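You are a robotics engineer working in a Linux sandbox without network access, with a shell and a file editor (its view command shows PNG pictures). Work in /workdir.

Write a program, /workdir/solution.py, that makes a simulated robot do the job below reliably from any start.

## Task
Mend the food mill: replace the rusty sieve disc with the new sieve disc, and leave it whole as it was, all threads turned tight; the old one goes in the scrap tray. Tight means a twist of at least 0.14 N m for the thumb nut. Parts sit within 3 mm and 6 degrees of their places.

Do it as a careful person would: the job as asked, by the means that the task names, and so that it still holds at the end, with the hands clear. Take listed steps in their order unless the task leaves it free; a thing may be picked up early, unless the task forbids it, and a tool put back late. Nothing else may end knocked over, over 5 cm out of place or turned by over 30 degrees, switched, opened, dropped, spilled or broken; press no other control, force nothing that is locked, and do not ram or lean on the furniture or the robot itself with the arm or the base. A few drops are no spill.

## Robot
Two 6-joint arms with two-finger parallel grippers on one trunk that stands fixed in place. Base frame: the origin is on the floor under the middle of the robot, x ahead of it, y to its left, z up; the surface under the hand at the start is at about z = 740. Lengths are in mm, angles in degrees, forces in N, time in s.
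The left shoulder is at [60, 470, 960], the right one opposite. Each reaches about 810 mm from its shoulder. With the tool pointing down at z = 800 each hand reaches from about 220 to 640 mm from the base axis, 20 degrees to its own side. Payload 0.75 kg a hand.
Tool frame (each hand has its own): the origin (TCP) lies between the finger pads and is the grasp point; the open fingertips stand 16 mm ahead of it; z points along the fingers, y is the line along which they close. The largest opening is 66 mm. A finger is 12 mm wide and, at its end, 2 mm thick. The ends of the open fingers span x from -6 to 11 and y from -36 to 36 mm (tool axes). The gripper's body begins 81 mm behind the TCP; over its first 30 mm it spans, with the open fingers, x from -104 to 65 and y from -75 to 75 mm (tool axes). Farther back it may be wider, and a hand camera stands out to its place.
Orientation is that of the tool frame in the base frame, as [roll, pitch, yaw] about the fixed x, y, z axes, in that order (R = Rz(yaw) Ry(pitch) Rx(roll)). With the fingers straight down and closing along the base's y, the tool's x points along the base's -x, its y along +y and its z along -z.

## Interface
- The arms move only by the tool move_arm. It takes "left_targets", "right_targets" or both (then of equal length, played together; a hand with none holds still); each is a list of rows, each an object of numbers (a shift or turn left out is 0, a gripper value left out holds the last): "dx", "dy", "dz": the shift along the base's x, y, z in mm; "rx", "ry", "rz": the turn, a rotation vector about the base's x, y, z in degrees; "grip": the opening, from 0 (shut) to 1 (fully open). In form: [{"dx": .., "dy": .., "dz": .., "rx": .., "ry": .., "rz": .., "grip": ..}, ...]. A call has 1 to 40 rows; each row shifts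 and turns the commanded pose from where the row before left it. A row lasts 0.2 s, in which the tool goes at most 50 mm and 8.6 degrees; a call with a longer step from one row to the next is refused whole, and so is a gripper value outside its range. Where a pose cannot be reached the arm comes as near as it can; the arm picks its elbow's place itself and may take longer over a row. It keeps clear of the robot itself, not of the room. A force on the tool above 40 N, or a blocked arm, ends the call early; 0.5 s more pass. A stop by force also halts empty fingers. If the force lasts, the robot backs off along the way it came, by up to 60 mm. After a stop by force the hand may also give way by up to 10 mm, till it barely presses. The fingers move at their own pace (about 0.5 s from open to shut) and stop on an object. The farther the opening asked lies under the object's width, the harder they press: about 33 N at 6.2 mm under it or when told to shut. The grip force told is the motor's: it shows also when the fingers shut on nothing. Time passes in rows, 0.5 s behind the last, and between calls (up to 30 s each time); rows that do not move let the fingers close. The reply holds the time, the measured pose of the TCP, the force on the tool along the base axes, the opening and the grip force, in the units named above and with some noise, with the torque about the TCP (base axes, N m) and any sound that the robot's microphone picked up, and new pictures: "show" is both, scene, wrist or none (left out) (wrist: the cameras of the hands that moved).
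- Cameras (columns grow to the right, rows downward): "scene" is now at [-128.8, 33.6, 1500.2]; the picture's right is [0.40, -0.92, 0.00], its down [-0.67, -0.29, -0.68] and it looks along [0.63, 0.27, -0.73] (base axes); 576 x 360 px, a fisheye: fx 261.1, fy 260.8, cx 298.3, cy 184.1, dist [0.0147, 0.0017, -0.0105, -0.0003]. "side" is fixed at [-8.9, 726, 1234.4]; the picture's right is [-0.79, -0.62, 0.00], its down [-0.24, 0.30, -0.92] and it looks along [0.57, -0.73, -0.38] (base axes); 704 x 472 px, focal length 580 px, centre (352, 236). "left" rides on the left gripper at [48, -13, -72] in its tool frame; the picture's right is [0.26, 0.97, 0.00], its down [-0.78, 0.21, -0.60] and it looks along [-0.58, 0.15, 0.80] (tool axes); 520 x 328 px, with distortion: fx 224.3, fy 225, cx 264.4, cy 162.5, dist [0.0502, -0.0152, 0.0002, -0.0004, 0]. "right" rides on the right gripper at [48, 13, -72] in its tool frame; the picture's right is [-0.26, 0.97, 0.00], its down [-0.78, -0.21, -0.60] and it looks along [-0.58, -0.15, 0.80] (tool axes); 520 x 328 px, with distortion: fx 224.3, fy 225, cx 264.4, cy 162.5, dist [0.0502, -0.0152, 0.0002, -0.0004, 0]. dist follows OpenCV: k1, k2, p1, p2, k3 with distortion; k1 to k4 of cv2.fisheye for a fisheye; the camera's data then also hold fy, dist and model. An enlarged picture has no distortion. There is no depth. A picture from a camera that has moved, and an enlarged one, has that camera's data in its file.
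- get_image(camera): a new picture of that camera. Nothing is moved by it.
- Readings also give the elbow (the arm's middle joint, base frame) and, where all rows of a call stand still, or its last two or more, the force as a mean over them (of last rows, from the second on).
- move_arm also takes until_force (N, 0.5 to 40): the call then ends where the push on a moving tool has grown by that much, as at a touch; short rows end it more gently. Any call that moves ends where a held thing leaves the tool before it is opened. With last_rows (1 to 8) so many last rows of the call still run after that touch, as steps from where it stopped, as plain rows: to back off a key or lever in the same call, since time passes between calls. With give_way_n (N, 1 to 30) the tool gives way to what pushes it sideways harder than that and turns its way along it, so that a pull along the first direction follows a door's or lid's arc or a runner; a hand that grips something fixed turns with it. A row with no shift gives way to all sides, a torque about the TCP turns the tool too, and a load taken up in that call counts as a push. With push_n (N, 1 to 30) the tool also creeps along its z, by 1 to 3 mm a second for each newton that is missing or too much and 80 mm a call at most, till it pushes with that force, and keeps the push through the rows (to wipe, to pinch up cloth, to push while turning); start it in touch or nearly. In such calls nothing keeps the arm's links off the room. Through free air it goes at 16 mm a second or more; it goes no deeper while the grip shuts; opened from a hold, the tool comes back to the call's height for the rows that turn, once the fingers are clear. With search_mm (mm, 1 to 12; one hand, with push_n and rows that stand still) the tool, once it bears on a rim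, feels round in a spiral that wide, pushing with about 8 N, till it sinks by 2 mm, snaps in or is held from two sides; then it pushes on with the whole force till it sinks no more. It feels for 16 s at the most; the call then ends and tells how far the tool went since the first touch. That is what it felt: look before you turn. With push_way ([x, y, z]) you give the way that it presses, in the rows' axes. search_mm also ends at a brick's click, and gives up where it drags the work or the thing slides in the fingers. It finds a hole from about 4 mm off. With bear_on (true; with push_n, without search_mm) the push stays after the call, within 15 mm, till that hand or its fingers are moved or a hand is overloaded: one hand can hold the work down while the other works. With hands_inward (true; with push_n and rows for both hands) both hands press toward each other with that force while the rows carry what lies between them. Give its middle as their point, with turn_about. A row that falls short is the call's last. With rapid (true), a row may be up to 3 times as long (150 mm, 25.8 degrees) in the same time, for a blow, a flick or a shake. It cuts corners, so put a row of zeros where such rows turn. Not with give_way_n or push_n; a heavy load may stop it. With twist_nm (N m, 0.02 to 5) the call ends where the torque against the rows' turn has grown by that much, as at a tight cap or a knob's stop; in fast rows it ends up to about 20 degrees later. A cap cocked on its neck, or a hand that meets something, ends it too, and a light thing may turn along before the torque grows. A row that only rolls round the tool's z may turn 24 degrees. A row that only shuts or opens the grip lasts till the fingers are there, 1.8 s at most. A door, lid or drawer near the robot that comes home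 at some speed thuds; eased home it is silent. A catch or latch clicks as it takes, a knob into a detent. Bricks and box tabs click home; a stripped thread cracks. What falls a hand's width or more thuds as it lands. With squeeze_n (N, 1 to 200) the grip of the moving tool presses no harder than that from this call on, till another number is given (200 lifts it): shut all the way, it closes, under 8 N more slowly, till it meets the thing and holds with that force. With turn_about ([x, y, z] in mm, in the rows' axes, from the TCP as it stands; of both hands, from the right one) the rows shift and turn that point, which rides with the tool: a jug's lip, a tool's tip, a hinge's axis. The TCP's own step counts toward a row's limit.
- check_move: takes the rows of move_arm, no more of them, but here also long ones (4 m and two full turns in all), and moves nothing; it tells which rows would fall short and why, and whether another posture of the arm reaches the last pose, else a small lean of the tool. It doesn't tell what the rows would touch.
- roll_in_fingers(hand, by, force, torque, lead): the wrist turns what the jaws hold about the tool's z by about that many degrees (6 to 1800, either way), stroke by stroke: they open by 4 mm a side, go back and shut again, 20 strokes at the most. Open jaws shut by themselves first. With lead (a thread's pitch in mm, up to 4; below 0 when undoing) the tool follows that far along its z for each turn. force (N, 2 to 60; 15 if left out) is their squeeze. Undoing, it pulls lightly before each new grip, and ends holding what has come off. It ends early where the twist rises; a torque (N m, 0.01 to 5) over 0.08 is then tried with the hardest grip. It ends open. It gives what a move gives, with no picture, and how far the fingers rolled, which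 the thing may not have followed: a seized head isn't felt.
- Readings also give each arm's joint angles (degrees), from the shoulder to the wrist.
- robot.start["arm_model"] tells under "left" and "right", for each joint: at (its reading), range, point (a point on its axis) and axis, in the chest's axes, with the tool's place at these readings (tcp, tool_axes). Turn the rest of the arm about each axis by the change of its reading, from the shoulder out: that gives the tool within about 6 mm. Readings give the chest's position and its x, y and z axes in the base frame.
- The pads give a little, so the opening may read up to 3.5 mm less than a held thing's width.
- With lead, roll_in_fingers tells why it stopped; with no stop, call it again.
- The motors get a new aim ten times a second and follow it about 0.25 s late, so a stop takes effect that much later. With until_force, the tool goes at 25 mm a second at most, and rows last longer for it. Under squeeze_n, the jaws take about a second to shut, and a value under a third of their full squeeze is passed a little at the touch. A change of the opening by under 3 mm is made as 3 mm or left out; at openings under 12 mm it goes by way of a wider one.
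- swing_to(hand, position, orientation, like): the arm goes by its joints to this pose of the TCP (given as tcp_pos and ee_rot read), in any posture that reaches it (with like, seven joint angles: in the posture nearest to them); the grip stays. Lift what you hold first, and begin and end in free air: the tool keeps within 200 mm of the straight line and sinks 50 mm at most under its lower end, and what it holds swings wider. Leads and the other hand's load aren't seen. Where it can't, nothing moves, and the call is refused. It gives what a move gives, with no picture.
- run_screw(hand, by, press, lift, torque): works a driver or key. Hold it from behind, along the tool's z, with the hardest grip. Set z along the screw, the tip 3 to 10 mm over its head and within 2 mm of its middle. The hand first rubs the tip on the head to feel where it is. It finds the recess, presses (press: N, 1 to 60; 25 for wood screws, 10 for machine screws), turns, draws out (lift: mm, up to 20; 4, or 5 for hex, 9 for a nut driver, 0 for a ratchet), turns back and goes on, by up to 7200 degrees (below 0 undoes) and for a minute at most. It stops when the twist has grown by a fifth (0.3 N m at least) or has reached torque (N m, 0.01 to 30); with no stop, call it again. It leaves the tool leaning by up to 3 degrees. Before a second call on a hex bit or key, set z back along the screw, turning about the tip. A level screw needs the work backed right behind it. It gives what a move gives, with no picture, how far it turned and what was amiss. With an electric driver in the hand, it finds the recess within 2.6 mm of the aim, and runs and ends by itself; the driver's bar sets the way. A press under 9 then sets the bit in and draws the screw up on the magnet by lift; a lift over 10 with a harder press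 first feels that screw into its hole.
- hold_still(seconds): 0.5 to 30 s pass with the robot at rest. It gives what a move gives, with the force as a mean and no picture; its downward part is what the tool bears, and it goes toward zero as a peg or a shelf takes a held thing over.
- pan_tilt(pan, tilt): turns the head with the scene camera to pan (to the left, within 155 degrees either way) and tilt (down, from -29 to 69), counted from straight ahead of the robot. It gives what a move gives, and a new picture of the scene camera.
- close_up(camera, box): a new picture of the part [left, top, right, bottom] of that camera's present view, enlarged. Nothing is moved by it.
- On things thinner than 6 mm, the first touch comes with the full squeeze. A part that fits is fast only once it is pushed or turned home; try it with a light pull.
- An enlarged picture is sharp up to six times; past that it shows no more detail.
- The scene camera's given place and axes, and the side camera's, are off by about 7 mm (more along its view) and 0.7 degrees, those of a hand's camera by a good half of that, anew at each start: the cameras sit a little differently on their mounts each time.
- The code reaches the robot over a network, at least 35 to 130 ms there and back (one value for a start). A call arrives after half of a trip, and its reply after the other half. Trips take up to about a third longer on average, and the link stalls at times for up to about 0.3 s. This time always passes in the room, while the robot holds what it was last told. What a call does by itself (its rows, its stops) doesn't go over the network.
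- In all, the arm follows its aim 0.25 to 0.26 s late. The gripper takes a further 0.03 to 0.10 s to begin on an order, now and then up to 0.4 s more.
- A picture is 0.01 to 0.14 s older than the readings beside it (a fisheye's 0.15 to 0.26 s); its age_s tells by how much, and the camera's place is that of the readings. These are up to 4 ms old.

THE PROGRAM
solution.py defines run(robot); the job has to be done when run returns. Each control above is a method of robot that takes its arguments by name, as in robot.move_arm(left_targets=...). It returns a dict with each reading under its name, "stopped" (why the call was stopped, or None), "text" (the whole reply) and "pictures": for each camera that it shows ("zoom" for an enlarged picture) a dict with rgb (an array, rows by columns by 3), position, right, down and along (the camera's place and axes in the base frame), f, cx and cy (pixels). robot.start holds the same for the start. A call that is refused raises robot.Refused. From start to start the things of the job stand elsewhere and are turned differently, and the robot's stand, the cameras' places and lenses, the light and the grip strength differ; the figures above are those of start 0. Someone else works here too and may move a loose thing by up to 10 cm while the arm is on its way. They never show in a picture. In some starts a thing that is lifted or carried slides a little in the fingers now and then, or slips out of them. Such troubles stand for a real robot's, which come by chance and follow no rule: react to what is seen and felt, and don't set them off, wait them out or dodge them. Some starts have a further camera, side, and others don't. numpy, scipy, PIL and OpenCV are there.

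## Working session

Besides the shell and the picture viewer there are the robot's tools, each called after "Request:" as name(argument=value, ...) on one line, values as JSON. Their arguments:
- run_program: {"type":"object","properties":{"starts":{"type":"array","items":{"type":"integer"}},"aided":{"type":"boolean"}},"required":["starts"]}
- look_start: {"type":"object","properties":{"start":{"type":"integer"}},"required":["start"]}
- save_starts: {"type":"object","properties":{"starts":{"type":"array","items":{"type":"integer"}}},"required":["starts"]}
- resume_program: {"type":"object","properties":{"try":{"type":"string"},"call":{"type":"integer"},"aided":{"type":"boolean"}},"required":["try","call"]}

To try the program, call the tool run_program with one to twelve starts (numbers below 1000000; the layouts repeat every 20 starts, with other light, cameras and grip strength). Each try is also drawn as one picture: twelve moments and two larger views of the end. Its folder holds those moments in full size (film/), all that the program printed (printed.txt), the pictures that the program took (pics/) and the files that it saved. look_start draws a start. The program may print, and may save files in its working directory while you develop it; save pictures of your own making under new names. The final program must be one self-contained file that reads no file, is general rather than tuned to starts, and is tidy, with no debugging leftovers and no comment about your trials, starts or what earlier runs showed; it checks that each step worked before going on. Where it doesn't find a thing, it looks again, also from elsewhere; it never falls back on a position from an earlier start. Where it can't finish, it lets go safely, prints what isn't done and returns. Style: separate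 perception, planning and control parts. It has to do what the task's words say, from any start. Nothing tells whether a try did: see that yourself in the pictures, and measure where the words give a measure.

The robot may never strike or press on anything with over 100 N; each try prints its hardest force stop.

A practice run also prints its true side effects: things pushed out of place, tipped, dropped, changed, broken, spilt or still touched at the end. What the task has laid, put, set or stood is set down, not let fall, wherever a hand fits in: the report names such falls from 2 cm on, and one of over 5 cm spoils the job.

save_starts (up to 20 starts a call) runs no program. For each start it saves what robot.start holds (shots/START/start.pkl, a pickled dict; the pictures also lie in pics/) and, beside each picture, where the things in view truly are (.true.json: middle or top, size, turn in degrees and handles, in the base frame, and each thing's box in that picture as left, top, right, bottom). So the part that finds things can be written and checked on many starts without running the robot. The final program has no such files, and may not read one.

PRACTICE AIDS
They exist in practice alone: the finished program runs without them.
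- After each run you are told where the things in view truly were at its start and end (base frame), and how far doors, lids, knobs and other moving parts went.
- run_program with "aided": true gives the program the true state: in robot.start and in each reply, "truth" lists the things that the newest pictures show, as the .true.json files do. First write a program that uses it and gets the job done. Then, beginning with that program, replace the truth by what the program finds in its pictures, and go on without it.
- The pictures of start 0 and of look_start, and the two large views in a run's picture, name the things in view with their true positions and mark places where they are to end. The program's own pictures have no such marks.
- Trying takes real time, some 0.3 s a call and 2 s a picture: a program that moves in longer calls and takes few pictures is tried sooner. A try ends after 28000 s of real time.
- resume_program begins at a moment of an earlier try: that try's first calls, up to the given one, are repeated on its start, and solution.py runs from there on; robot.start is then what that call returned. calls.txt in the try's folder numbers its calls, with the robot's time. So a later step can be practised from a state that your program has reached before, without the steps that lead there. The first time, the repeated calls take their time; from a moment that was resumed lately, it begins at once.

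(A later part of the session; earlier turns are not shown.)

```bash
cd /workdir && cat src/a_geom.py src/b_shape.py
```

```text
import cv2
import numpy as np
from scipy.spatial import ConvexHull
from scipy.spatial.transform import Rotation

# =============================================================================
# Geometry. Lengths in mm, angles in degrees, poses are 4 x 4 matrices.
# =============================================================================

BENCH = 740.0                       # height of the bench top
UP = np.array([0.0, 0.0, 1.0])


class Trouble(Exception):
    """A step that could not be done."""


def turn(vector):
    """Rotation matrix of a rotation vector."""
    return cv2.Rodrigues(np.radians(np.asarray(vector, float)))[0]


def turn_of(matrix):
    """Rotation vector of a rotation matrix."""
    return np.degrees(Rotation.from_matrix(matrix).as_rotvec())


def pose(position=(0, 0, 0), rotation=None):
    result = np.eye(4)
    result[:3, 3] = position
    if rotation is not None:
        result[:3, :3] = rotation
    return result


def upright(x, y, z, yaw=0.0):
    return pose((x, y, z), turn((0, 0, yaw)))


def inverse(t):
    return pose(-t[:3, :3].T @ t[:3, 3], t[:3, :3].T)


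def carry(t, points):
    """Points moved by a pose."""
    return np.asarray(points, float) @ t[:3, :3].T + t[:3, 3]


def shifted(t, shift):
    return pose(t[:3, 3] + shift, t[:3, :3])


def raised(t, height):
    return shifted(t, height * UP)


def difference(start, end):
    """Shift and rotation vector, in base axes, from one pose to another."""
    return np.r_[end[:3, 3] - start[:3, 3], turn_of(end[:3, :3] @ start[:3, :3].T)]


def displaced(t, step):
    return pose(t[:3, 3] + step[:3], turn(step[3:]) @ t[:3, :3])


def yaw_of(t):
    return np.degrees(np.arctan2(t[1, 0], t[0, 0]))


def lean_of(t):
    return np.degrees(np.arccos(np.clip(t[2, 2], -1, 1)))


def wrap(angle, period=360.0):
    return (angle + period / 2) % period - period / 2


def heading(azimuth):
    return np.array([np.cos(np.radians(azimuth)), np.sin(np.radians(azimuth)), 0.0])


def azimuth_of(vector):
    return np.degrees(np.arctan2(vector[1], vector[0]))


def unit(vectors):
    return vectors / np.maximum(np.linalg.norm(vectors, axis=-1, keepdims=True), 1e-9)


def hand_axes(azimuth, tilt, roll=0.0):
    """Tool axes with the fingers leaning from straight down toward an azimuth.

    Without roll the hand's camera hangs on the lower side, looking that way.
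    """
    return (turn((0, 0, azimuth)) @ turn((0, -tilt, 0)) @ np.diag([-1.0, 1.0, -1.0])
            @ turn((0, 0, roll)))


def picture_pose(picture):
    axes = np.array([picture["right"], picture["down"], picture["along"]], float).T
    return pose(picture["position"], Rotation.from_matrix(axes).as_matrix())


def cross_matrix(v):
    """For rows of vectors, the matrices that take the cross product with them."""
    return np.cross(v[:, None, :], -np.eye(3))


class Chain:
    """Kinematics of one arm: as the motors read it, and as calibrated."""

    JOINTS = [0, 1, 3, 4, 5, 6]
    # Calibration: joint zeros (6), base shift (3) and tilt (2), camera shift and turn (6).
    SPREAD = np.array([1.5, 1.5, 1.5, 3, 3, 3, 3, 3, 10, 1, 1, 3, 3, 3, 0.3, 0.3, 0.3])

    def __init__(self, start, side):
        model = start["arm_model"][side]
        chest = pose(start["chest position"],
                     Rotation.from_matrix(np.array(start["chest axes"]).T).as_matrix())
        self.at = np.array(model["at"])[self.JOINTS]
        self.limits = np.array(model["range"])[self.JOINTS]
        self.points = carry(chest, np.array(model["point"])[self.JOINTS])
        self.axes = unit(np.array(model["axis"])[self.JOINTS] @ chest[:3, :3].T)
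        axes = Rotation.from_matrix(np.array(model["tool_axes"]).T).as_matrix()
        self.home = chest @ pose(model["tcp"], axes)
        self.shoulder = self.points[1]
        self.errors = np.zeros(len(self.SPREAD))
        self.read_mount = inverse(self.home) @ picture_pose(start["pictures"][side])
        self.camera_bias = np.zeros(3)      # of the pictures' positions against the readings

    def forward(self, q):
        """Tool pose, joint points and joint axes as the motors read them."""
        t = np.eye(4)
        points, axes = np.empty((6, 3)), np.empty((6, 3))
        for i in range(6):
            points[i] = t[:3, :3] @ self.points[i] + t[:3, 3]
            axes[i] = t[:3, :3] @ self.axes[i]
            r = turn(self.axes[i] * (q[i] - self.at[i]))
            t = t @ pose(self.points[i] - r @ self.points[i], r)
        return t @ self.home, points, axes

    def read_pose(self, q):
        return self.forward(q)[0]

    def jacobian(self, q):
        """The read tool pose, and its shift and turn for a degree of each joint."""
        tool, points, axes = self.forward(q)
        return tool, np.vstack([np.radians(np.cross(axes, tool[:3, 3] - points)).T, axes.T])

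    def fused(self, q, read):
        """Joint readings sharpened by the reading of the tool's pose."""
        tool, jacobian = self.jacobian(q)
        weight = np.array([0.1, 0.1, 0.1, 0.07, 0.07, 0.07]) ** -2
        normal = jacobian.T @ (weight[:, None] * jacobian) + np.eye(6) / 0.05 ** 2
        return q + np.linalg.solve(normal, jacobian.T @ (weight * difference(tool, read)))

    def read_joints(self, target, q):
        """Joint readings near q that go with a read tool pose, or None."""
        q = np.array(q, float)
        for _ in range(25):
            tool, jacobian = self.jacobian(q)
            error = difference(tool, target)
            if np.abs(error).max() < 2e-3:
                return q
            step = np.linalg.solve(jacobian.T @ jacobian + 1e-4 * np.eye(6), jacobian.T @ error)
            q += step * min(1.0, 25 / np.abs(step).max())
        return None

    def base(self, errors):
        tilt = turn((errors[9], errors[10], 0))
        return pose(self.points[0] - tilt @ self.points[0] + errors[6:9], tilt)

    def true_pose(self, q, errors=None):
        errors = self.errors if errors is None else errors
        return self.base(errors) @ self.read_pose(q + errors[:6])

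    def true_joints(self, target, q):
        """Joint readings near q at which the tool truly stands at the target, or None."""
        q = self.read_joints(inverse(self.base(self.errors)) @ target, q + self.errors[:6])
        return None if q is None else q - self.errors[:6]

    def mount(self, errors=None):
        """The camera's true pose in the tool frame."""
        errors = self.errors if errors is None else errors
        return self.read_mount @ pose(errors[11:14], turn(errors[14:17]))

    def true_camera(self, q, read_camera, errors=None):
        """Where the camera truly was for a picture taken at about these joint readings."""
        read_tool = shifted(read_camera, -self.camera_bias) @ inverse(self.read_mount)
        return self.true_pose(q, errors) @ inverse(self.read_pose(q)) @ read_tool @ self.mount(errors)

    def learn_read_mount(self, views):
        """Averages how the pictures' poses sit against the readings."""
        tools = [self.read_pose(view.q) for view in views]
        terms = np.vstack([np.c_[tool[:3, :3], np.eye(3)] for tool in tools])
        gaps = np.concatenate([view.read_pose[:3, 3] - tool[:3, 3] for view, tool in zip(views, tools)])
        offsets = np.linalg.lstsq(terms, gaps, rcond=None)[0]
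        axes = Rotation.from_matrix([tool[:3, :3].T @ view.read_pose[:3, :3]
                                     for view, tool in zip(views, tools)]).mean()
        self.read_mount, self.camera_bias = pose(offsets[:3], axes.as_matrix()), offsets[3:]

    def posture(self, target):
        """Elbow-up joint readings for a true tool pose, or None where it is out of reach."""
        wrist = carry(target, (0, 0, -200)) - self.shoulder
        span = np.linalg.norm(wrist)
        if not 200 < span < 604:
            return None
        bend = 2 * np.degrees(np.arccos(span / 606))
        rise = np.degrees(np.arcsin(wrist[2] / span))
        swing = self.axes[0][2] * azimuth_of(wrist)
        q = np.array([swing, 78.7 - rise - bend / 2, bend + 11.3, 0.0, 45.0, 0.0])
        tool, _, axes = self.forward(q)
        forearm, fingers = axes[3], target[:3, 2]
        if forearm @ (tool[:3, 3] - self.shoulder) < 0:
            forearm = -forearm
        hinge = unit(np.cross(forearm, fingers))
        q[3] = np.degrees(np.arctan2(np.cross(axes[4], hinge) @ axes[3], axes[4] @ hinge))
        q[4] = np.degrees(np.arccos(np.clip(forearm @ fingers, -1, 1)))
        tool, _, axes = self.forward(q)
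        q[5] = turn_of(target[:3, :3] @ tool[:3, :3].T) @ axes[5]
        return self.true_joints(target, q)

    def room(self, q):
        """Degrees left to the nearest joint limit or stretched-out posture."""
        if q is None:
            return -1.0
        return min((q - self.limits[:, 0]).min(), (self.limits[:, 1] - q).min(),
                   q[2] - 22, q[4] - 12, 100 - abs(q[3]))


# =============================================================================
# Shapes: things as sets of convex solids
# =============================================================================

RIM, SHOULDER, TIP = 92.0, 145.5, 162.8     # the bowl's rim; where the spindle's thread begins and ends


class Solid:
    """A convex body, with points along its edges. A hollow one is open at the top."""

    def __init__(self, corners, step=3.0, hollow=False):
        hull = ConvexHull(corners)
        self.corners = hull.points[hull.vertices]
        self.planes = np.unique(hull.equations.round(4), axis=0)
        self.hollow = hollow
        normals, self.samples = hull.equations[:, :3], []
        for face, (triangle, neighbours) in enumerate(zip(hull.simplices, hull.neighbors)):
            for k, other in enumerate(neighbours):
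                if other > face and normals[face] @ normals[other] < 0.9999:
                    a, b = hull.points[np.delete(triangle, k)]
                    count = int(np.linalg.norm(b - a) / step) + 1
                    self.samples += [[a + (b - a) * (i + 0.5) / count, (b - a) / count,
                                      normals[face], normals[other]] for i in range(count)]

    def depth(self, points):
        """How far the points lie inside; negative outside."""
        return -(points @ self.planes[:, :3].T + self.planes[:, 3]).max(-1)

    def hides(self, eye, points, margin):
        """Whether the solid, grown by the margin, lies between the eye and each point."""
        near = points @ self.planes[:, :3].T + self.planes[:, 3] - margin
        far = self.planes[:, :3] @ eye + self.planes[:, 3] - margin
        crossing = near / np.where(near == far, 1e-9, near - far)
        enters = np.where(near > 0, np.where(far > 0, 2.0, crossing), 0.0).max(1)
        leaves = np.where((far > 0) & (near <= 0), crossing, 1.0)
        hidden = enters < leaves.min(1)
        if self.hollow:
            hidden &= (enters > 0) | (self.planes[leaves.argmin(1), 2] < 0.99)
        return hidden


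def lathe(*profile, at=(0, 0), sides=24, **options):
    """A solid of revolution from (radius, height) pairs."""
    circle = np.array([heading(a) for a in np.arange(sides) * 360 / sides])
    return Solid(np.vstack([circle * r + (*at, z) for r, z in profile]), **options)


def box(xs, ys, zs):
    return np.array([(x, y, z) for x in xs for y in ys for z in zs], float)


def ring(radius, height, **options):
    """A circle on a flat top, such as the edge of a bore."""
    return lathe((radius, height + 0.02), (0, height), **options)


class Shape:
    """A rigid thing in its own frame. Its marks hide nothing, and its blanks show no edges."""

    def __init__(self, *solids, marks=(), blanks=()):
        self.solids = (*solids, *blanks)
        samples = np.array([sample for solid in (*solids, *marks) for sample in solid.samples])
        self.points, self.spans, self.normals = samples[:, 0], samples[:, 1], samples[:, 2:]
        self.sharp = (self.normals[:, 0] * self.normals[:, 1]).sum(1) < 0.6
        self.corners = np.vstack([solid.corners for solid in self.solids])
        self.skin = np.array([sample[0] for solid in self.solids for sample in solid.samples])

    def hides(self, eye, points, margin=-0.1):
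        hidden = np.zeros(len(points), bool)
        for solid in self.solids:
            hidden[~hidden] = solid.hides(eye, points[~hidden], margin)
        return hidden

    def edges(self, eye):
        """The edge points that an eye sees: place, outward way across, way along, and length."""
        rays = unit(self.points - eye)
        facing = np.einsum("nij,nj->ni", self.normals, rays) < 0
        seen = (facing[:, 0] != facing[:, 1]) | (facing.all(1) & self.sharp)
        seen[seen] = ~self.hides(eye, self.points[seen])
        across = np.cross(self.spans[seen], rays[seen])
        across *= np.where((across * self.normals[seen].sum(1)).sum(1) < 0, -1, 1)[:, None]
        return self.points[seen], unit(across), unit(self.spans[seen]), np.linalg.norm(across, axis=1)


def finger(side):
    """One finger, with its tip's inner face in the plane y = 0."""
    return Shape(Solid(np.vstack([box((-2, 9), (0, 2), (16,)), box((-27, 28), (3, 27), (-42,)),
                                  box((-20, 20), (5, 27), (-74,))]) * (1, side, 1)))


OPEN = 66.0                         # the gripper's largest opening
FINGERS = {side: finger(side) for side in (-1, 1)}
PALM = Shape(Solid(box((-21, 21), (-75, 75), (-96, -74))),
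             Solid(box((-39, 28), (-26, 26), (-132, -85))),
             Solid(np.vstack([box((-118, -40), (-25, 25), (-118, -136)), box((-107,), (-25, 25), (-95,))])),
             Solid(np.vstack([box((21, 65), (-24, 24), (-80, -90)), box((55,), (-24, 24), (-69,))])),
             lathe((42, -132), (42, -225), sides=8))


def hand_at(tool, opening):
    """The shapes and poses of a hand: both fingers, then the palm."""
    return [(shape, tool @ pose((0, side * opening / 2, 0))) for side, shape in FINGERS.items()] + [(PALM, tool)]


def bowl_shape():
    peg = np.vstack([box((89.5, 99), (13.6, 19.5), (92, 100.2)), box((92.5, 96), (15.6, 17.5), (103.3,))])
    handle = np.vstack([box((-193, -111), (-11.2, 11.2), (68, 79)), box((-190, -114), (-8.2, 8.2), (65, 82))])
    return Shape(lathe((4, 30), (4, SHOULDER), sides=16),
                 lathe((2.8, SHOULDER), (2.8, TIP - 0.9), (2.05, TIP), sides=16),
                 Solid(handle, 5), *[Solid(peg * (x, y, 1), 5) for x in (1, -1) for y in (1, -1)],
                 *[lathe((7.6, 0), (7.6, 7.3), at=88 * heading(a)[:2], sides=12) for a in (90, 210, 330)],
                 marks=[ring(radius, RIM, sides=72, step=9) for radius in (83.85, 88.55)],
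                 blanks=[lathe((53, 26), (88.4, RIM), sides=36, step=8, hollow=True),
                         *[Solid(box((88 * x, 102 * x), (-20, 20), (88, RIM))) for x in (1, -1)],
                         *[Solid(box((55, 91), (-3, 3), (4, 30)) @ turn((0, 0, -a)), 8) for a in (90, 210, 330)]])


def tray_shape():
    def square(half, corner, *heights):
        return np.vstack([box((-half, half), (corner - half, half - corner), heights),
                          box((corner - half, half - corner), (-half, half), heights)])
    return Shape(Solid(np.vstack([square(73, 8, 0), square(75, 8, 25)]), 6, hollow=True),
                 marks=[Solid(square(71, 6, 25, 25.02), 6)])


def leaflet_shape():
    def stand(xs):
        return np.vstack([box(xs, (-96, 96), (0,)), box(xs, (58,), (265,))])
    return Shape(Solid(stand((-210, 210)), 10), blanks=[Solid(stand((x, x + 20)), 10) for x in range(-190, 190, 40)])


def disc_shape():
    return Shape(lathe((53.1, 0), (53.1, 3.1), sides=48, step=8), lathe((10.1, 3.1), (10.1, 26.3)),
                 marks=[ring(5, 26.3)])


def paddle_shape():
    blade = np.vstack([box((12.6, 51), (-2, 2), (0.5, 10.1)), box((12.6, 26.5), (-2, 2), (29.2,))])
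    return Shape(lathe((9.1, 22.7), (9.1, 87.7)), *[Solid(blade @ turn((0, 0, a))) for a in (0, 120, 240)],
                 marks=[ring(5.1, 87.7)])


def bridge_shape():
    return Shape(lathe((15.95, 0), (15.95, 21.9)),
                 *[Solid(box((14.5 * x, 100.6 * x), (-12.75, 12.75), (0.5, 6)), 5) for x in (1, -1)],
                 marks=[ring(10, 21.9)])


def crank_shape():
    return Shape(lathe((11.8, 0), (11.8, 20.5)), Solid(box((10, 65.5), (-6.6, 6.6), (0.6, 5.1))),
                 lathe((6.5, 5.1), (10.8, 17.2), (10.8, 34), (9.6, 36.8), (7.5, 38), at=(57, 0)),
                 marks=[ring(4.8, 20.5)])


def nut_shape():
    return Shape(lathe((14.95, 5.6), (14.95, 15.7)), lathe((8.8, 0), (8.8, 5.6)), marks=[ring(3.7, 15.7)])


class Thing:
    """Something of the job: what it is like, and where it was last seen.

    Its frame lies on its axis at its foot. It looks the same after a turn by its period (0: any
    turn). A part of the mill has a seat (the height of its foot in the mill), and a hub of some
    width that the pads take at the height of its grip.
    """

    def __init__(self, name, shape, colour, period, seat=0, grip=0, width=0, bore=0, rest=0, passes=(TIP, SHOULDER)):
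        self.name, self.shape, self.colour, self.period = name, shape, colour, period
        self.seat, self.grip, self.width, self.bore, self.rest = seat, grip, width, bore, rest
        self.gates = [height - seat - bore for height in passes]
        self.height = shape.corners[:, 2].max()
        self.radius = np.linalg.norm(shape.corners[:, :2], axis=1).max()
        self.pose = None
        self.in_mill = False
        self.yaw_in_mill = 0.0

    @property
    def placed(self):
        return self.shape, self.pose

    @property
    def outline(self):
        return carry(self.pose, self.shape.corners)
```

```bash
cd /workdir && cat src/h_eyes.py src/i_hand.py src/j_nut.py src/k_job.py
```

```text
# =============================================================================
# Looking: which pictures to take, and what to learn from them
# =============================================================================

class Eyes:
    """Takes pictures and keeps the scene up to date."""

    def __init__(self, robot, team, scene):
        self.robot, self.team, self.scene = robot, team, scene

    def look(self, arm, points=None, margin=12.0):
        view, other = arm.look(points, margin), self.team.other(arm)
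        view.hands += hand_at(other.tool, other.opening)
        return view

    def overviews(self):
        """Enlarged pictures of the bench from the head, with the arms out of the way."""
        self.team.rest()
        lens = View(self.robot.pan_tilt(pan=0, tilt=52)["pictures"]["scene"])
        return [View(self.robot.close_up(camera="scene", box=box_round(
            lens, box((220, 800), (y - 260, y + 260), (BENCH, BENCH + 100)), 0))["pictures"]["zoom"])
                for y in (-370, 0, 370)]

    def sightings(self, thing, views, rests, low=(230, -640), high=(820, 640)):
        """The poses that a thing may have, by each of these views alone: best first, with their support."""
        spacing = float(np.clip(thing.radius / 6, 3, 10))
        turns = [upright(0, 0, 0, yaw) @ rest for rest in rests
                 for yaw in np.arange(0, 360 if lean_of(rest) % 179 > 1 else max(thing.period, 1), 8)]
        spots, found = grid(low, high, spacing), []
        for view in views:
            seen = spots[view.inside(view.project(spots), 10)]
            for guess in scan(thing, [view], turns, seen, spacing, 4) if len(seen) else []:
                found.append(fit(thing.shape, guess, [view], freedom(1.3 * spacing, 6), self.scene.placed(thing)))
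        others = self.team.things(thing, *self.scene.carried_by(thing))
        return sorted((entry for entry in found if others.room([(thing.shape, entry[0])], 5, 0) > -4
                       and not self.scene.covered(thing, entry[0])), key=lambda entry: -entry[1])

    def survey(self):
        """Finds the things, calibrates the arms, and learns how the mill is put together."""
        scene = self.scene
        for arm in self.team.arms:
            arm.swing(resting_posture(arm.chain))
        views = self.overviews()
        for thing in (scene.bowl, scene.leaflet, scene.tray, scene.new):
            found = self.sightings(thing, views, [np.eye(4)])
            if found and found[0][1] > 0.25:
                thing.pose = found[0][0]
        self.calibrate()
        views = self.inspect(scene.bowl) or self.find(scene.bowl)
        for part in (scene.bridge, scene.nut, scene.old, scene.crank, scene.paddle):
            part.in_mill, part.pose = True, scene.seat(part)
            if part in (scene.crank, scene.paddle):
                part.pose, _ = max((fit(part.shape, part.pose @ upright(0, 0, 0, yaw), views, freedom(1, 9, 1, 3),
                                        scene.placed(part), 1) for yaw in range(0, part.period, 15)),
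                                   key=lambda entry: entry[1])
                part.yaw_in_mill = yaw_of(inverse(scene.bowl.pose) @ part.pose)

    def calibrate(self):
        views = []
        for arm in self.team.arms:
            for q in calibration_postures(arm.chain, self.team.things()):
                self.team.travel(arm, q)
                views.append(arm.look())
            self.team.travel(arm, resting_posture(arm.chain))
        if calibrate({arm.side: arm.chain for arm in self.team.arms}, views) > 0.6:
            raise Trouble("the hands' cameras could not be calibrated")

    def inspect(self, thing):
        """Looks at a thing from two sides; gives the views if they confirm it near its pose."""
        if thing.pose is None:
            return None
        middle = thing.outline.mean(0) if thing is not self.scene.bowl else carry(thing.pose, (0, 0, 90))
        views, sides = [], []
        for arm in self.team.nearest_first(middle):
            options = viewpoints(arm.chain, self.team.things(), middle, 190 + min(thing.radius, 100), (40, 55))
            for shift in (30, 5) if options else ():
                _, side, q = max(options, key=lambda option: option[0] + sum(
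                    25 * abs(np.sin(np.radians(option[1] - side))) for side in sides))
                self.team.travel(arm, q)
                sides.append(side)
                views.append(self.look(arm, thing.outline, shift + 5))
                if not self.scene.refit(thing, views, freedom(shift, shift / 4 + 2)):
                    return None
            if views:
                return views

    def find(self, thing):
        """Looks all over for a thing that isn't where it was."""
        for guess, _ in self.sightings(thing, self.overviews(), rests_of(thing))[:4]:
            self.scene.put(thing, guess)
            views = self.inspect(thing)
            if views:
                return views
        raise Trouble(f"the {thing.name} is nowhere to be seen")

    def post(self, worker):
        """Has the other arm watch the top of the mill, across the worker's line of sight."""
        watcher = self.team.other(worker)
        top = carry(self.scene.bowl.pose, (0, 0, 140))
        along = azimuth_of(top - worker.camera[:3, 3])
        x, y, depth = carry(inverse(watcher.camera), top)
        if (260 < depth < 350 and max(abs(x), abs(y + 0.25 * depth)) < 40
                and abs(np.sin(np.radians(azimuth_of(top - watcher.camera[:3, 3]) - along))) > 0.7):
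            return watcher
        options = [(comfort + 30 * abs(np.sin(np.radians(side - along))), q) for comfort, side, q
                   in viewpoints(watcher.chain, self.team.things(), top, 310, (20, 28))
                   if self.team.gap(watcher, q) > 190]
        if not options:
            raise Trouble("there is no place from which to watch the mill")
        self.team.travel(watcher, max(options, key=lambda option: option[0])[1])
        return watcher

    def watch(self, watcher, *parts):
        """A picture of the mill's upper half and of these parts."""
        top = carry(self.scene.bowl.pose, box((-100, 100), (-70, 70), (RIM,)))
        return self.look(watcher, np.vstack([top, carry(self.scene.bowl.pose, [(0, 0, TIP + 10)]),
                                             *[part.outline for part in parts]]), 5)

    def follow_mill(self, views, shift):
        """Fits the mill anew, and makes the views agree on it; False if they don't show it there."""
        scene = self.scene
        if not any(scene.refit(scene.bowl, [view], freedom(shift, shift / 2 + 1)) for view in views):
            return False
        for view in views:
            scene.anchor(view)
        if len(views) > 1:
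            scene.refit(scene.bowl, views, freedom(1, 1))
        return True

    def check_grip(self, arm, views, share=1.0):
        """Sees how the held part sits in the fingers; False if the views don't show it there."""
        part = arm.load
        if not self.scene.refit(part, views, share * slips(part, arm.tool), least=0.28):
            return False
        arm.grasp = inverse(part.pose) @ arm.tool
        return True


# =============================================================================
# Control: taking, leaving and seating parts
# =============================================================================

def standing(part):
    """A part's pose without the little lean that it may have."""
    return upright(*carry(part.pose, (0, 0, part.grip)) - part.grip * UP, yaw_of(part.pose))


class Handler:
    """Moves parts between the mill and the bench, guided by the cameras."""

    def __init__(self, team, eyes, scene):
        self.team, self.eyes, self.scene = team, eyes, scene

    def hover_over(self, part):
        """How far over its grasp a hand can safely look at a part."""
        return max(HOVER, TIP + 22 - part.seat - part.grip) if part.in_mill else HOVER + 15

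    def locate(self, arm, part, shift):
        """Sees from where the hand is whether a part is at its place, and just where."""
        scene = self.scene
        if not part.in_mill:
            return scene.refit(part, [self.eyes.look(arm, part.outline, shift + 5)], freedom(shift, 6, 2))
        view = self.eyes.look(arm, scene.bowl.outline, 0)
        if not self.eyes.follow_mill([view], shift):
            return False
        scene.refit(part, [view], freedom(1.5, 6, 2, 4))
        return True

    def pick(self, arm, part, grasp):
        """Takes a part by its hub and lifts it clear. False if it isn't where it was."""
        arm.focus = PAD
        self.team.travel(arm, arm.chain.posture(raised(standing(part) @ grasp, self.hover_over(part))))
        if not self.locate(arm, part, 8):
            return False
        arm.grip(part.width + SPARE)
        arm.slide(raised(standing(part) @ grasp, 24), 15, across=1.5, height=3, angle=1.5)
        there = self.locate(arm, part, 3)
        if there:
            arm.slide(raised(standing(part) @ grasp, 8), 8, across=1.0, height=3, angle=1.0)
            there = arm.slide(standing(part) @ grasp, 8) < 4 and abs(arm.grip(0) - part.width + 1) < 2.5
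        if not there:
            self.withdraw(arm, part)
            return False
        arm.load, arm.grasp = part, grasp
        self.lift(arm)
        return True

    def lift(self, arm):
        """Draws the held part straight up, off the spindle or the bench."""
        part, start = arm.load, arm.tool
        height = lift_for(part) - self.scene.off_seat(part)[1] if part.in_mill else HOVER
        for rise_to in np.linspace(0, height, int(height / 25) + 2)[1:]:
            arm.follow(arm.line(raised(start, rise_to), 6), free=False)
        part.in_mill = False

    def withdraw(self, arm, part):
        """Opens the fingers and takes them up, away from a part."""
        arm.load = None
        arm.grip(part.width + SPARE)
        arm.follow(arm.line(raised(arm.tool, self.hover_over(part)), 10))

    def feel_grip(self, arm):
        """Looks how the held part sits in the fingers."""
        view = self.eyes.look(arm, arm.load.outline, 15)
        return self.eyes.check_grip(arm, [view]) or self.eyes.check_grip(arm, [view], 2.0)

    def put_down(self, arm, at):
        """Sets the held part down at a pose and lets go."""
        part = arm.load
        self.team.travel(arm, arm.chain.posture(raised(at @ arm.grasp, HOVER)))
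        self.feel_grip(arm)
        arm.focus = inverse(arm.grasp)[:3, 3]
        arm.slide(raised(at @ arm.grasp, 12), 10, across=2, height=3, angle=1)
        arm.lower(at @ arm.grasp)
        self.withdraw(arm, part)
        part.pose = upright(*part.pose[:2, 3], at[2, 3], yaw_of(part.pose))

    def align(self, arm, goal, height):
        """Brings the held part in line with the spindle, at a height over its seat."""
        part, watcher = arm.load, self.eyes.post(arm)
        for attempt in range(4):
            views = [self.eyes.look(arm, np.vstack([self.scene.bowl.outline, part.outline]), 0),
                     self.eyes.watch(watcher, part)]
            if not self.eyes.follow_mill(views, 3):
                return False
            if not (self.eyes.check_grip(arm, views, 0.5) or self.eyes.check_grip(arm, views, 1.5)):
                raise Trouble(f"the {part.name} can't be seen in the fingers")
            arm.focus = carry(inverse(arm.grasp), (0, 0, part.bore))
            error = arm.error(goal(height))
            if np.linalg.norm(error[:2]) < 0.5 and np.linalg.norm(error[3:]) < 1.0:
                break
            arm.settle(goal(height), across=0.4, height=2.5, angle=0.6)
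            if np.linalg.norm(error[:2]) < 1.5 and np.linalg.norm(error[3:]) < 2.0:
                break
        return True

    def thread_on(self, arm, variant):
        """Lowers the held part over the spindle onto its seat. False if the mill isn't where it was."""
        part = arm.load

        def goal(height):
            return raised(self.scene.seat(part) @ variant, height) @ arm.grasp

        self.team.travel(arm, arm.chain.posture(goal(lift_for(part))))
        self.feel_grip(arm)
        gates, setbacks = list(part.gates), 0
        arm.slide(goal(lift_for(part)), 10, across=1.5, height=3, angle=1.5)
        height = lift_for(part)
        while True:
            if not self.align(arm, goal, height):
                return False
            gates = [gate for gate in gates if gate + 6 < height]
            stop = gates[0] + 5 if gates else part.rest
            left = arm.lower(goal(stop), past=0 if gates else 6)
            if left < 3 and not gates:
                return True
            setbacks += left >= 3
            if setbacks > 6:
                raise Trouble(f"the {part.name} doesn't go onto its seat")
            height = stop + left + (6 if left >= 3 else 0)
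            if left >= 3:
                arm.follow(arm.line(goal(height), 6), free=False)


class NutDriver:
    """Turns the thumb nut stroke by stroke, bearing down on it so that the mill stays put."""

    PRESS = 7.0

    def __init__(self, team, eyes, scene):
        self.team, self.eyes, self.scene, self.nut = team, eyes, scene, scene.nut
        self.arm = self.tilt = self.azimuths = None

    def plan(self):
        """Chooses the arm, and the sweep of its strokes."""
        top = raised(self.scene.seat(self.nut), self.nut.rest)
        options = [(*stroke_range(arm.chain, top), arm) for arm in self.team.nearest_first(top[:3, 3])]
        options = [option for option in options if option[1]]
        if not options:
            raise Trouble("no arm can turn the thumb nut")
        self.tilt, self.azimuths, self.arm = max(options, key=lambda option: len(option[1]) // 4 - option[0])

    def tool_at(self, azimuth):
        return stroke_pose(self.nut.pose, azimuth, self.tilt)

    def measure(self):
        """The nut's height over its seat, as the other hand sees it; None if the mill has gone."""
        scene, nut = self.scene, self.nut
        view = self.eyes.watch(self.eyes.post(self.arm))
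        if not self.eyes.follow_mill([view], 4):
            return None
        height = scene.off_seat(nut)[1]
        nut.pose = raised(scene.seat(nut), height)
        scene.refit(nut, [view], np.diag([0.3, 0.3, 3, 0, 0, 0])[:3], least=0.2)
        return scene.off_seat(nut)[1]

    def grasp(self, azimuth, squeeze):
        """Centres the open fingers on the nut by the hand's own camera, and shuts them."""
        arm, known = self.arm, self.nut.pose
        arm.focus = np.zeros(3)
        self.scene.refit(self.nut, [self.eyes.look(arm, self.nut.outline, 8)], freedom(3, 0, 2), least=0.25)
        arm.settle(self.tool_at(azimuth), across=0.5, height=1.2, angle=0.7)
        self.nut.pose = known
        if abs(arm.grip(0, squeeze) - self.nut.width + 1) > 2.5:
            raise Trouble("the fingers have missed the thumb nut")

    def sweep(self, start, end, step):
        """Joint readings that turn the hand, as it stands, about the spindle."""
        arm, path = self.arm, [self.arm.q]
        origin = arm.tool @ inverse(self.tool_at(start))
        for azimuth in np.linspace(start, end, int(abs(end - start) / step) + 2)[1:]:
            path.append(arm.chain.true_joints(origin @ self.tool_at(azimuth), path[-1]))
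            if path[-1] is None:
                raise Trouble("the arm can't follow the thumb nut round")
        return path[1:]

    def let_go(self, start, end):
        """Opens the fingers, and turns them back for the next stroke."""
        self.arm.relax()
        self.arm.grip(self.nut.width + 12)
        self.arm.follow(self.sweep(start, end, 23))

    def approach(self, azimuth):
        """Brings the open fingers round the nut. False if the mill isn't where it was."""
        arm = self.arm
        self.team.travel(arm, arm.chain.posture(raised(self.tool_at(azimuth), 35)))
        if self.measure() is None:
            return False
        arm.grip(self.nut.width + 12)
        self.scene.refit(self.nut, [self.eyes.look(arm, self.nut.outline, 10)], freedom(5, 0, 2), least=0.25)
        arm.slide(raised(self.tool_at(azimuth), 15), 10, across=1.0, height=3, angle=1.0)
        arm.slide(self.tool_at(azimuth), 8)
        return True

    def unscrew(self):
        """Undoes the nut until it rises no more, and lifts it off."""
        self.plan()
        arm, start, end = self.arm, self.azimuths[0], self.azimuths[-1]
        if not self.approach(start):
            return False
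        heights = [self.measure()]
        while len(heights) < 4 or heights[-1] < 3 or heights[-1] - heights[-3] > 0.0018 * 2 * (end - start):
            if len(heights) * (end - start) > 15 * 360:
                raise Trouble("the thumb nut doesn't come loose")
            tight = heights[-1] < 0.4
            self.grasp(start, 30 if tight else 12)
            arm.press(self.PRESS + 3 * tight)
            if tight:
                arm.follow(self.sweep(start, start + 40, 4), free=False)
            arm.follow(self.sweep(start + 40 * tight, end, 23), free=False)
            self.let_go(end, start)
            heights.append(self.measure())
            if heights[-1] is None:
                return False
        return True


# =============================================================================
# The job
# =============================================================================

class Job:
    """The steps of mending the mill."""

    def __init__(self, robot):
        self.scene = Scene()
        self.team = Team(robot, self.scene)
        self.eyes = Eyes(robot, self.team, self.scene)
        self.handler = Handler(self.team, self.eyes, self.scene)
        self.driver = NutDriver(self.team, self.eyes, self.scene)

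    def take(self, part, choose):
        """Picks a part up with the arm and grasp that a function chooses, looking for it if need be."""
        for _ in range(4):
            arm, grasp = choose(part)
            if self.handler.pick(arm, part, grasp):
                return arm
            self.eyes.find(self.scene.bowl if part.in_mill else part)
        raise Trouble(f"the {part.name} could not be picked up")

    def easiest(self, part, arms=None):
        lift = lift_for(part) if part.in_mill else HOVER
        for arm in arms or self.team.arms:
            options = grasps_for(arm.chain, self.team.things(part), part, standing(part), lift)
            if options:
                return arm, options[0][1]
        raise Trouble(f"the {part.name} is out of reach")

    def fit_for_seat(self, part):
        for arm in self.team.arms:
            grasp = grasp_for_seat(arm.chain, self.team.things(part), self.scene, part, standing(part))
            if grasp is not None:
                return arm, grasp
        raise Trouble(f"the {part.name} can't be taken so that it goes into the mill")

    def lay_aside(self, arm, near, suits=lambda at: True):
        part = arm.load
        at = next(filter(suits, places_for(arm.chain, self.scene, self.team.things(), part, arm.grasp, near)), None)
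        if at is None:
            raise Trouble(f"there is no room for the {part.name}")
        self.handler.put_down(arm, at)

    def remove(self, part):
        arm = self.take(part, (lambda part: self.easiest(part, [self.driver.arm])) if part is self.scene.nut
                        else self.easiest)
        self.lay_aside(arm, self.scene.bowl.pose[:3, 3] + (0, 200 * np.sign(arm.chain.shoulder[1]), 0))

    def scrap(self):
        scene, team, old = self.scene, self.team, self.scene.old
        bearer = team.nearest_first(scene.tray.pose[:3, 3])[0]
        self.eyes.inspect(scene.tray) or self.eyes.find(scene.tray)
        arm = self.take(old, lambda part: self.easiest(part, [bearer, team.other(bearer)]))
        if arm is not bearer:
            space = team.things()
            self.lay_aside(arm, np.array([300, 0, BENCH]), lambda at: (
                np.linalg.norm((at[:3, 3] - bearer.chain.shoulder)[:2]) < 660
                and grasps_for(bearer.chain, space, old, at, HOVER)))
            team.travel(arm, resting_posture(arm.chain))
            self.take(old, lambda part: self.easiest(part, [bearer]))
        space = team.things()
        at = max(alike_poses(old, raised(scene.tray.pose, 4)),
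                 key=lambda at: worth(bearer.chain, space, old, at, bearer.grasp, HOVER))
        self.handler.put_down(bearer, at)

    def install(self, part):
        arm = self.take(part, self.fit_for_seat)
        _, at = best_seat(arm.chain, self.team.things(), self.scene, part, arm.grasp)
        while not self.handler.thread_on(arm, inverse(self.scene.seat(part)) @ at):
            self.eyes.find(self.scene.bowl)
        part.in_mill = True
        self.handler.withdraw(arm, part)
        self.handler.locate(arm, part, 3)
```

```bash
cd /workdir && cat dev/mk.sh dev/spy.py dev/m_job.py dev/m_drift.py dev/lg.sh dev/sv.py dev/layouts.py dev/t_plan.py; ls; ls runs
```

```text
#!/bin/bash
cd /workdir; cat src/*.py dev/spy.py dev/$1.py > solution.py; python -m py_compile solution.py && python -m pyflakes solution.py 2>/dev/null | head


# ---------------------------------------------------------------- development only
import pickle, time as _time, os, traceback
np.set_printoptions(precision=2,suppress=True,linewidth=220)
LOG=open('log.txt','w'); DEPTH=[0]; SAVED=[]; CALLS=[0]; TRUTH={}; T0=_time.time(); JOB=[None]
def P(*a): print('%4d %s'%(CALLS[0],'  '*DEPTH[0]),*a,file=LOG,flush=True)
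def brief(x):
    if isinstance(x,Thing): return x.name
    if isinstance(x,Arm): return x.side
    if isinstance(x,View): return 'V%s'%getattr(x,'n','?')
    if isinstance(x,np.ndarray) and x.shape==(4,4): return '<%.1f %.1f %.1f y%.1f l%.1f>'%(*x[:3,3],yaw_of(x),lean_of(x))
    if isinstance(x,np.ndarray): return str(x) if x.size<8 else 'arr'
    if isinstance(x,(list,tuple)): return '['+','.join(brief(i) for i in x[:5])+']'
    if isinstance(x,(float,np.floating)): return '%.2f'%x
    if isinstance(x,(int,str,bool,np.bool_,np.integer)) or x is None: return str(x)
    return type(x).__name__
def spy(cls,*names,after=None,quiet=False):
    for name in names:
        def make(f,name):
            def g(self,*a,**k):
                head='%s(%s)'%(name,', '.join(brief(x) for x in ([self] if isinstance(self,Arm) else [])+list(a)))
                if not quiet: P(head)
                DEPTH[0]+=1
                try: r=f(self,*a,**k)
                except Exception as e:
                    DEPTH[0]-=1; P('!!',name,type(e).__name__,brief(list(e.args))); raise
                DEPTH[0]-=1
                extra=after(self,*a) if after else ''
                if quiet: P(head,'->',brief(r),extra)
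                elif r is not None or extra: P('=',name,brief(r),extra)
                return r
            return g
        if hasattr(cls,name): setattr(cls,name,make(getattr(cls,name),name))
_init=View.__init__
def _vinit(self,picture):
    _init(self,picture)
    if picture.get('_new'):
        picture['_new']=False; self.n=len(SAVED); self.call=CALLS[0]; SAVED.append(self)
View.__init__=_vinit
_fit=fit; LAST=[None]
def fit(shape,guess,views,steps,others=(),tries=2):
    r=_fit(shape,guess,views,steps,others,tries); LAST[0]=(difference(guess,r[0]),r[1])
    name=[t.name for t in JOB[0].scene.things if t.shape is shape] if JOB[0] else []
    if name and QUIET[0]==0:
        for v in views: v.__dict__.setdefault('fits',{})[name[0]]=(guess,r[0],r[1],steps,[([t.name for t in JOB[0].scene.things if t.shape is o[0]][0],o[1]) for o in others])
    return r
QUIET=[0]
class Robot:
    def __init__(self,robot): self.robot=robot; self.start=robot.start; self.Refused=robot.Refused
    def __getattr__(self,name):
        f=getattr(self.robot,name)
        def g(**k):
            CALLS[0]+=1; r=f(**k)
            for p in (r.get('pictures') or {}).values(): p['_new']=True
            for t in r.get('truth') or []: TRUTH.setdefault(t['name'],{}).update(t,call=CALLS[0])
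            if r.get('stopped'): P('STOP',name,r['stopped'])
            if r.get('sound'): P('SOUND',r['sound'])
            return r
        return g
def tell(*names):
    out=[]
    for n,t in TRUTH.items():
        if any(k in n for k in names) and t['call']>CALLS[0]-12: out.append('%s %s y%s t%s'%(n.split()[-1] if 'rusty' not in n else 'rusty',[int(v) for v in t.get('centre') or t.get('top')],t.get('yaw'),t.get('tilt')))
    return ' T: '+'; '.join(out) if out else ''
def save_views():
    out=[]
    for v in SAVED:
        d={k:x for k,x in v.__dict__.items() if k not in('hands','tensor','rgb')}; d['hand_poses']=[t for _,t in v.hands]
        d['png']=cv2.imencode('.png',np.ascontiguousarray(v.rgb))[1]; out.append(d)
    pickle.dump(out,open('views.pkl','wb'))
STATES={}
def checkpoint(job,name):
    STATES[CALLS[0]]=dict(name=name,things={t.name:{k:v for k,v in t.__dict__.items() if k in('pose','in_mill','yaw_in_mill')} for t in job.scene.things},
        arms=[dict(chain=dict(a.chain.__dict__),aim=a.aim.copy(),trim=a.trim.copy(),bias=a.bias.copy(),grasp=a.grasp,load=a.load and a.load.name) for a in job.team.arms])
    pickle.dump(STATES,open('states.pkl','wb')); P('CHECKPOINT',name,'%.0fs'%(_time.time()-T0))
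def restore(robot,run,call):
    s=int(run.split('start')[1]); st=pickle.load(open('/workdir/shots/%d/start.pkl'%(s%20),'rb')); state=pickle.load(open('/workdir/runs/%s/states.pkl'%run,'rb'))[call]
    CALLS[0]=call; r=robot.hold_still(seconds=.5); st.update({k:v for k,v in r.items() if k not in('pictures','chest position','chest axes')})
    st['pictures']={c:robot.get_image(camera=c)['pictures'][c] for c in('left','right')}
    robot.start=st; job=Job(robot); by={t.name:t for t in job.scene.things}
    for n,d in state['things'].items(): by[n].__dict__.update(d)
    for a,d in zip(job.team.arms,state['arms']):
        a.chain.__dict__.update(d['chain']); a.aim,a.trim,a.bias,a.grasp=d['aim'],d['trim'],d['bias'],d['grasp']; a.load=by.get(d['load']); a.take(r)
    return job
def guarded(f):
    try: f()
    except Exception: P(traceback.format_exc()); print(traceback.format_exc()[-600:])
    finally: save_views(); P('END %.0fs'%(_time.time()-T0))
spy(Scene,'refit',quiet=True,after=lambda s,t,*a:'s%.2f d%s %s'%(LAST[0][1],LAST[0][0],brief(t.pose)))
spy(Scene,'anchor',quiet=True,after=lambda s,*a:'s%.2f d%s'%(LAST[0][1],LAST[0][0][:3]))
spy(Eyes,'survey','calibrate','inspect','find','post')
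spy(Eyes,'sightings',quiet=True)
spy(Arm,'grip','press','lower',quiet=True,after=lambda s,*a:'F%s'%s.force)
spy(Arm,'settle',quiet=True,after=lambda s,t,*a:str(s.error(t)))
_cal=calibrate
def calibrate(chains,views):
    r=_cal(chains,views); P('calibrated',len(views),r,*[c.errors for c in chains.values()]); return r
spy(Handler,'pick','put_down','align','thread_on','locate','feel_grip',after=lambda s,*a:'')
spy(Handler,'withdraw','lift',quiet=True,after=lambda s,arm,*a:'F%s'%arm.force)
spy(NutDriver,'unscrew','approach','grasp','tighten','screw_on')
spy(NutDriver,'measure',quiet=True,after=lambda s,*a:tell('bowl','nut','crank'))
spy(Job,'take','lay_aside','scrap','remove','install',after=lambda s,*a:tell(*([a[0].name.split()[-1]] if a and isinstance(a[0],Thing) else []),'bowl'))
def run(robot):
    robot=Robot(robot); job=JOB[0]=Job(robot); sc=job.scene
    def go():
        job.eyes.survey(); checkpoint(job,'surveyed')
        job.driver.unscrew(); job.driver.arm.follow(job.driver.arm.line(raised(job.driver.arm.tool,25),10)); checkpoint(job,'unscrewed')
        for p in (sc.nut,sc.crank,sc.bridge,sc.paddle): job.remove(p); checkpoint(job,'removed '+p.name)
        job.scrap(); checkpoint(job,'scrapped')
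        for p in (sc.new,sc.paddle,sc.bridge,sc.crank,sc.nut): job.install(p); P('OFF',sc.off_seat(p)); checkpoint(job,'installed '+p.name)
        job.team.rest()
    guarded(go)
def run(robot):
    robot=Robot(robot); job=JOB[0]=Job(robot); R=job.team.arms[0]
    def go():
        T=pose((360,-230,1000),hand_axes(-60,0)); q0=R.chain.posture(T); R.swing(q0); R.follow([q0],free=False); P(q0, R.chain.limits[5])
        def state(tag):
            qs=[]
            for s in (1,-1):
                R.follow([q0+s*np.array([1,1,-1,1,1,1])],free=False); R.follow([q0],free=False); qs.append(R.q)
            q=np.mean(qs,0); P(tag,difference(R.chain.read_pose(q0),R.chain.read_pose(q)))
        state('0')
        row=lambda v: dict(zip(("dx", "dy", "dz", "rx", "ry", "rz"),map(float,v)))
        for shift,step,off in ((0.1,0,0),(0.3,0,0),(0.1,7,0),(0.3,7,0),(0.45,7,0),(0.8,7,0),(0.3,2,0),(0.3,.5,0),(0.3,7,1)):
            R.swing(q0); R.follow([q0],free=False); A=R.chain.read_pose(R.aim); n=20
            v=A[:3,2]*-step+np.array([0,off,0])
            R.send([row(np.r_[shift,0,0,v])]*n+[row([-shift*n,0,0,0,0,0])])
            R.send([row(np.r_[0,0,0,-v])]*n)
            state('shift %s step %s off %s'%(shift,step,off))
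    guarded(go)
#!/bin/bash
# lg.sh run from to
awk -v a=${2:-0} -v b=${3:-99999} '$1 ~ /^[0-9]+$/ && $1>=a && $1<=b' /workdir/runs/$1/log.txt | grep -v "anchor\|post(\|= post\|Traceback" | grep -v "${4:-zzzz}" | sed 's/  */ /g; s/\[ /[/g; s/food //; s/thumb //' | cut -c1-${W:-170}
from load import *
import sys
run=sys.argv[1]; vs=views(run); sc=Scene(); by={t.name:t for t in sc.things}; ims=[]
K=float(sys.argv[3]) if len(sys.argv)>3 else 1.2
for n in eval(sys.argv[2]):
    v=[x for x in vs if x.n==n][0]; fits=getattr(v,'fits',{})
    k=K*520/max(v.rgb.shape[:2])
    im=cv2.resize((255*(v.rgb/255.)**.7).astype(np.uint8),None,fx=k,fy=k,interpolation=cv2.INTER_CUBIC); txt='V%d c%d %s'%(n,v.call,v.side)
    for i,(name,(g,at,s,steps,others)) in enumerate(fits.items()):
        p,a,t,l=seen_edges(by[name].shape,at,v,[(by[o].shape,t) for o,t in others])
        for x in (v.project(p)+.5)*k-.5: cv2.circle(im,tuple(np.round(x*16).astype(int)),14,[(0,255,0),(255,0,255),(0,255,255),(255,255,0)][i%4],-1,cv2.LINE_AA,4)
        txt+=' %s %.2f'%(name.split()[-1],s)
    cv2.putText(im,txt,(4,16),0,0.5,(0,0,0),3); cv2.putText(im,txt,(4,16),0,0.5,(255,255,0),1); ims.append(im)
sheet(ims,min(len(ims),int(sys.argv[4]) if len(sys.argv)>4 else 3))
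from load import *
import json
def things(s):
    T={}
    for f in glob.glob(f'/workdir/shots/{s%20}/pics/*.true.json'):
        for t in json.load(open(f))['things']:
            T.setdefault(t['name'],{}).update(t)
    return T
if __name__=='__main__':
  for s in range(20):
    T=things(s); c=np.array(T['mill bridge']['centre'][:2]); d=np.array(T['sieve disc']['centre'][:2]) if 'sieve disc' in T else np.zeros(2)
    st=start(s); R=Chain(st,'right').shoulder; L=Chain(st,'left').shoulder
    tr=T.get('scrap tray',{}); tr=np.array((tr.get('top') or tr.get('centre') or [0,0])[:2])
    print(s,c,'yaw',T['mill bridge']['yaw'],'rR %.0f rL %.0f'%(np.linalg.norm(c-R[:2]),np.linalg.norm(c-L[:2])),'disc',d,'%.0f'%np.linalg.norm(d-R[:2]),'tray',tr,'%.0f'%np.linalg.norm(tr-L[:2]),'leaf',T.get('leaflet',{}).get('centre'),T.get('leaflet',{}).get('yaw'),R)
from layouts import *
import sys
def scene_of(s):
    T=things(s); sc=Scene(); b=T['mill bridge']
    sc.bowl.pose=upright(*b['centre'][:2],740,b['yaw']); sc.crank.yaw_in_mill=-40
    for p in sc.parts:
        if p is not sc.new: p.in_mill=True; p.pose=sc.seat(p)
    sc.new.pose=upright(*T['sieve disc']['centre'][:2],740); sc.tray.pose=upright(*T['scrap tray']['top'][:2],740,T['scrap tray']['yaw'])
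    l=T.get('leaflet',dict(centre=[734,-20],yaw=-90)); sc.leaflet.pose=upright(*l['centre'][:2],740,l['yaw'])
    st=start(s); return sc,Chain(st,'right'),Chain(st,'left')
if __name__=='__main__':
  sc=Scene()
  for p in sc.parts: print(p.name,[(round(lean_of(r)),round(r[2,3],1)) for r in rests_of(p)])
  for s in eval(sys.argv[1]):
    sc,R,L=scene_of(s); t=time.time(); c=sc.bowl.pose[:3,3]
    print(s,c[:2],'strokes',[(a,len(b)) for a,b in (stroke_range(ch,raised(sc.nut.pose,6)) for ch in(R,L))],'%.1fs'%(time.time()-t),end=' ')
    vp=viewpoints(L,Space(sc.placed()),c+140*UP,310,(20,28)); print('watch',len(vp),max(v[0] for v in vp).round(1))
    for p in (sc.nut,sc.crank,sc.bridge,sc.paddle,sc.old):
        t=time.time(); sp=Space(sc.placed(p)); o=grasps_for(R,sp,p,p.pose,lift_for(p))
        if not o: print('   NO GRASP',p.name); p.pose=None; continue
        v,g=o[0]; az=azimuth_of((p.pose@g)[:3,2]); t1=time.time()
        if p is sc.old: at=next((a for a in places_for(R,sc,sp,p,g,np.array([330,0,0])) if np.linalg.norm((a[:3,3]-L.shoulder)[:2])<640 and grasps_for(L,sp,p,a,HOVER)),None)
        else: at=next(places_for(R,sc,sp,p,g,c+[0,-200,0]),None)
        print('   %s n%d worth %.0f az %.0f ->'%(p.name[:6],len(o),v,az),None if at is None else at[:2,3],'%.1f %.1f'%(t1-t,time.time()-t1),end=';'); p.pose=at; p.in_mill=False
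    sp=Space(sc.placed(sc.new,sc.old)); o=grasps_for(R,sp,sc.new,sc.new.pose,HOVER); print(' new',len(o),o and '%.0f'%o[0][0],'tray',[('%.0f'%x[0]) for x in grasps_for(L,sp,sc.old,raised(sc.tray.pose,4),HOVER)[:1]])
__pycache__
dev
env.sh
pics
runs
shots
solution.py
src
start0
tab.py
002_start0
003_start0
004_start0
005_start0
006_start0
007_start0
007_start1
008_start0
009_start0
010_start0
010_start1
010_start2
011_start0
012_start0
013_start0
014_start0
015_start0
016_start0
017_start0
018_start0
019_start0
020_start1
020_start15
020_start7
021_start0
021_start1
021_start15
021_start7
022_start7
023_start7
024_start7
025_start7
026_start7
```

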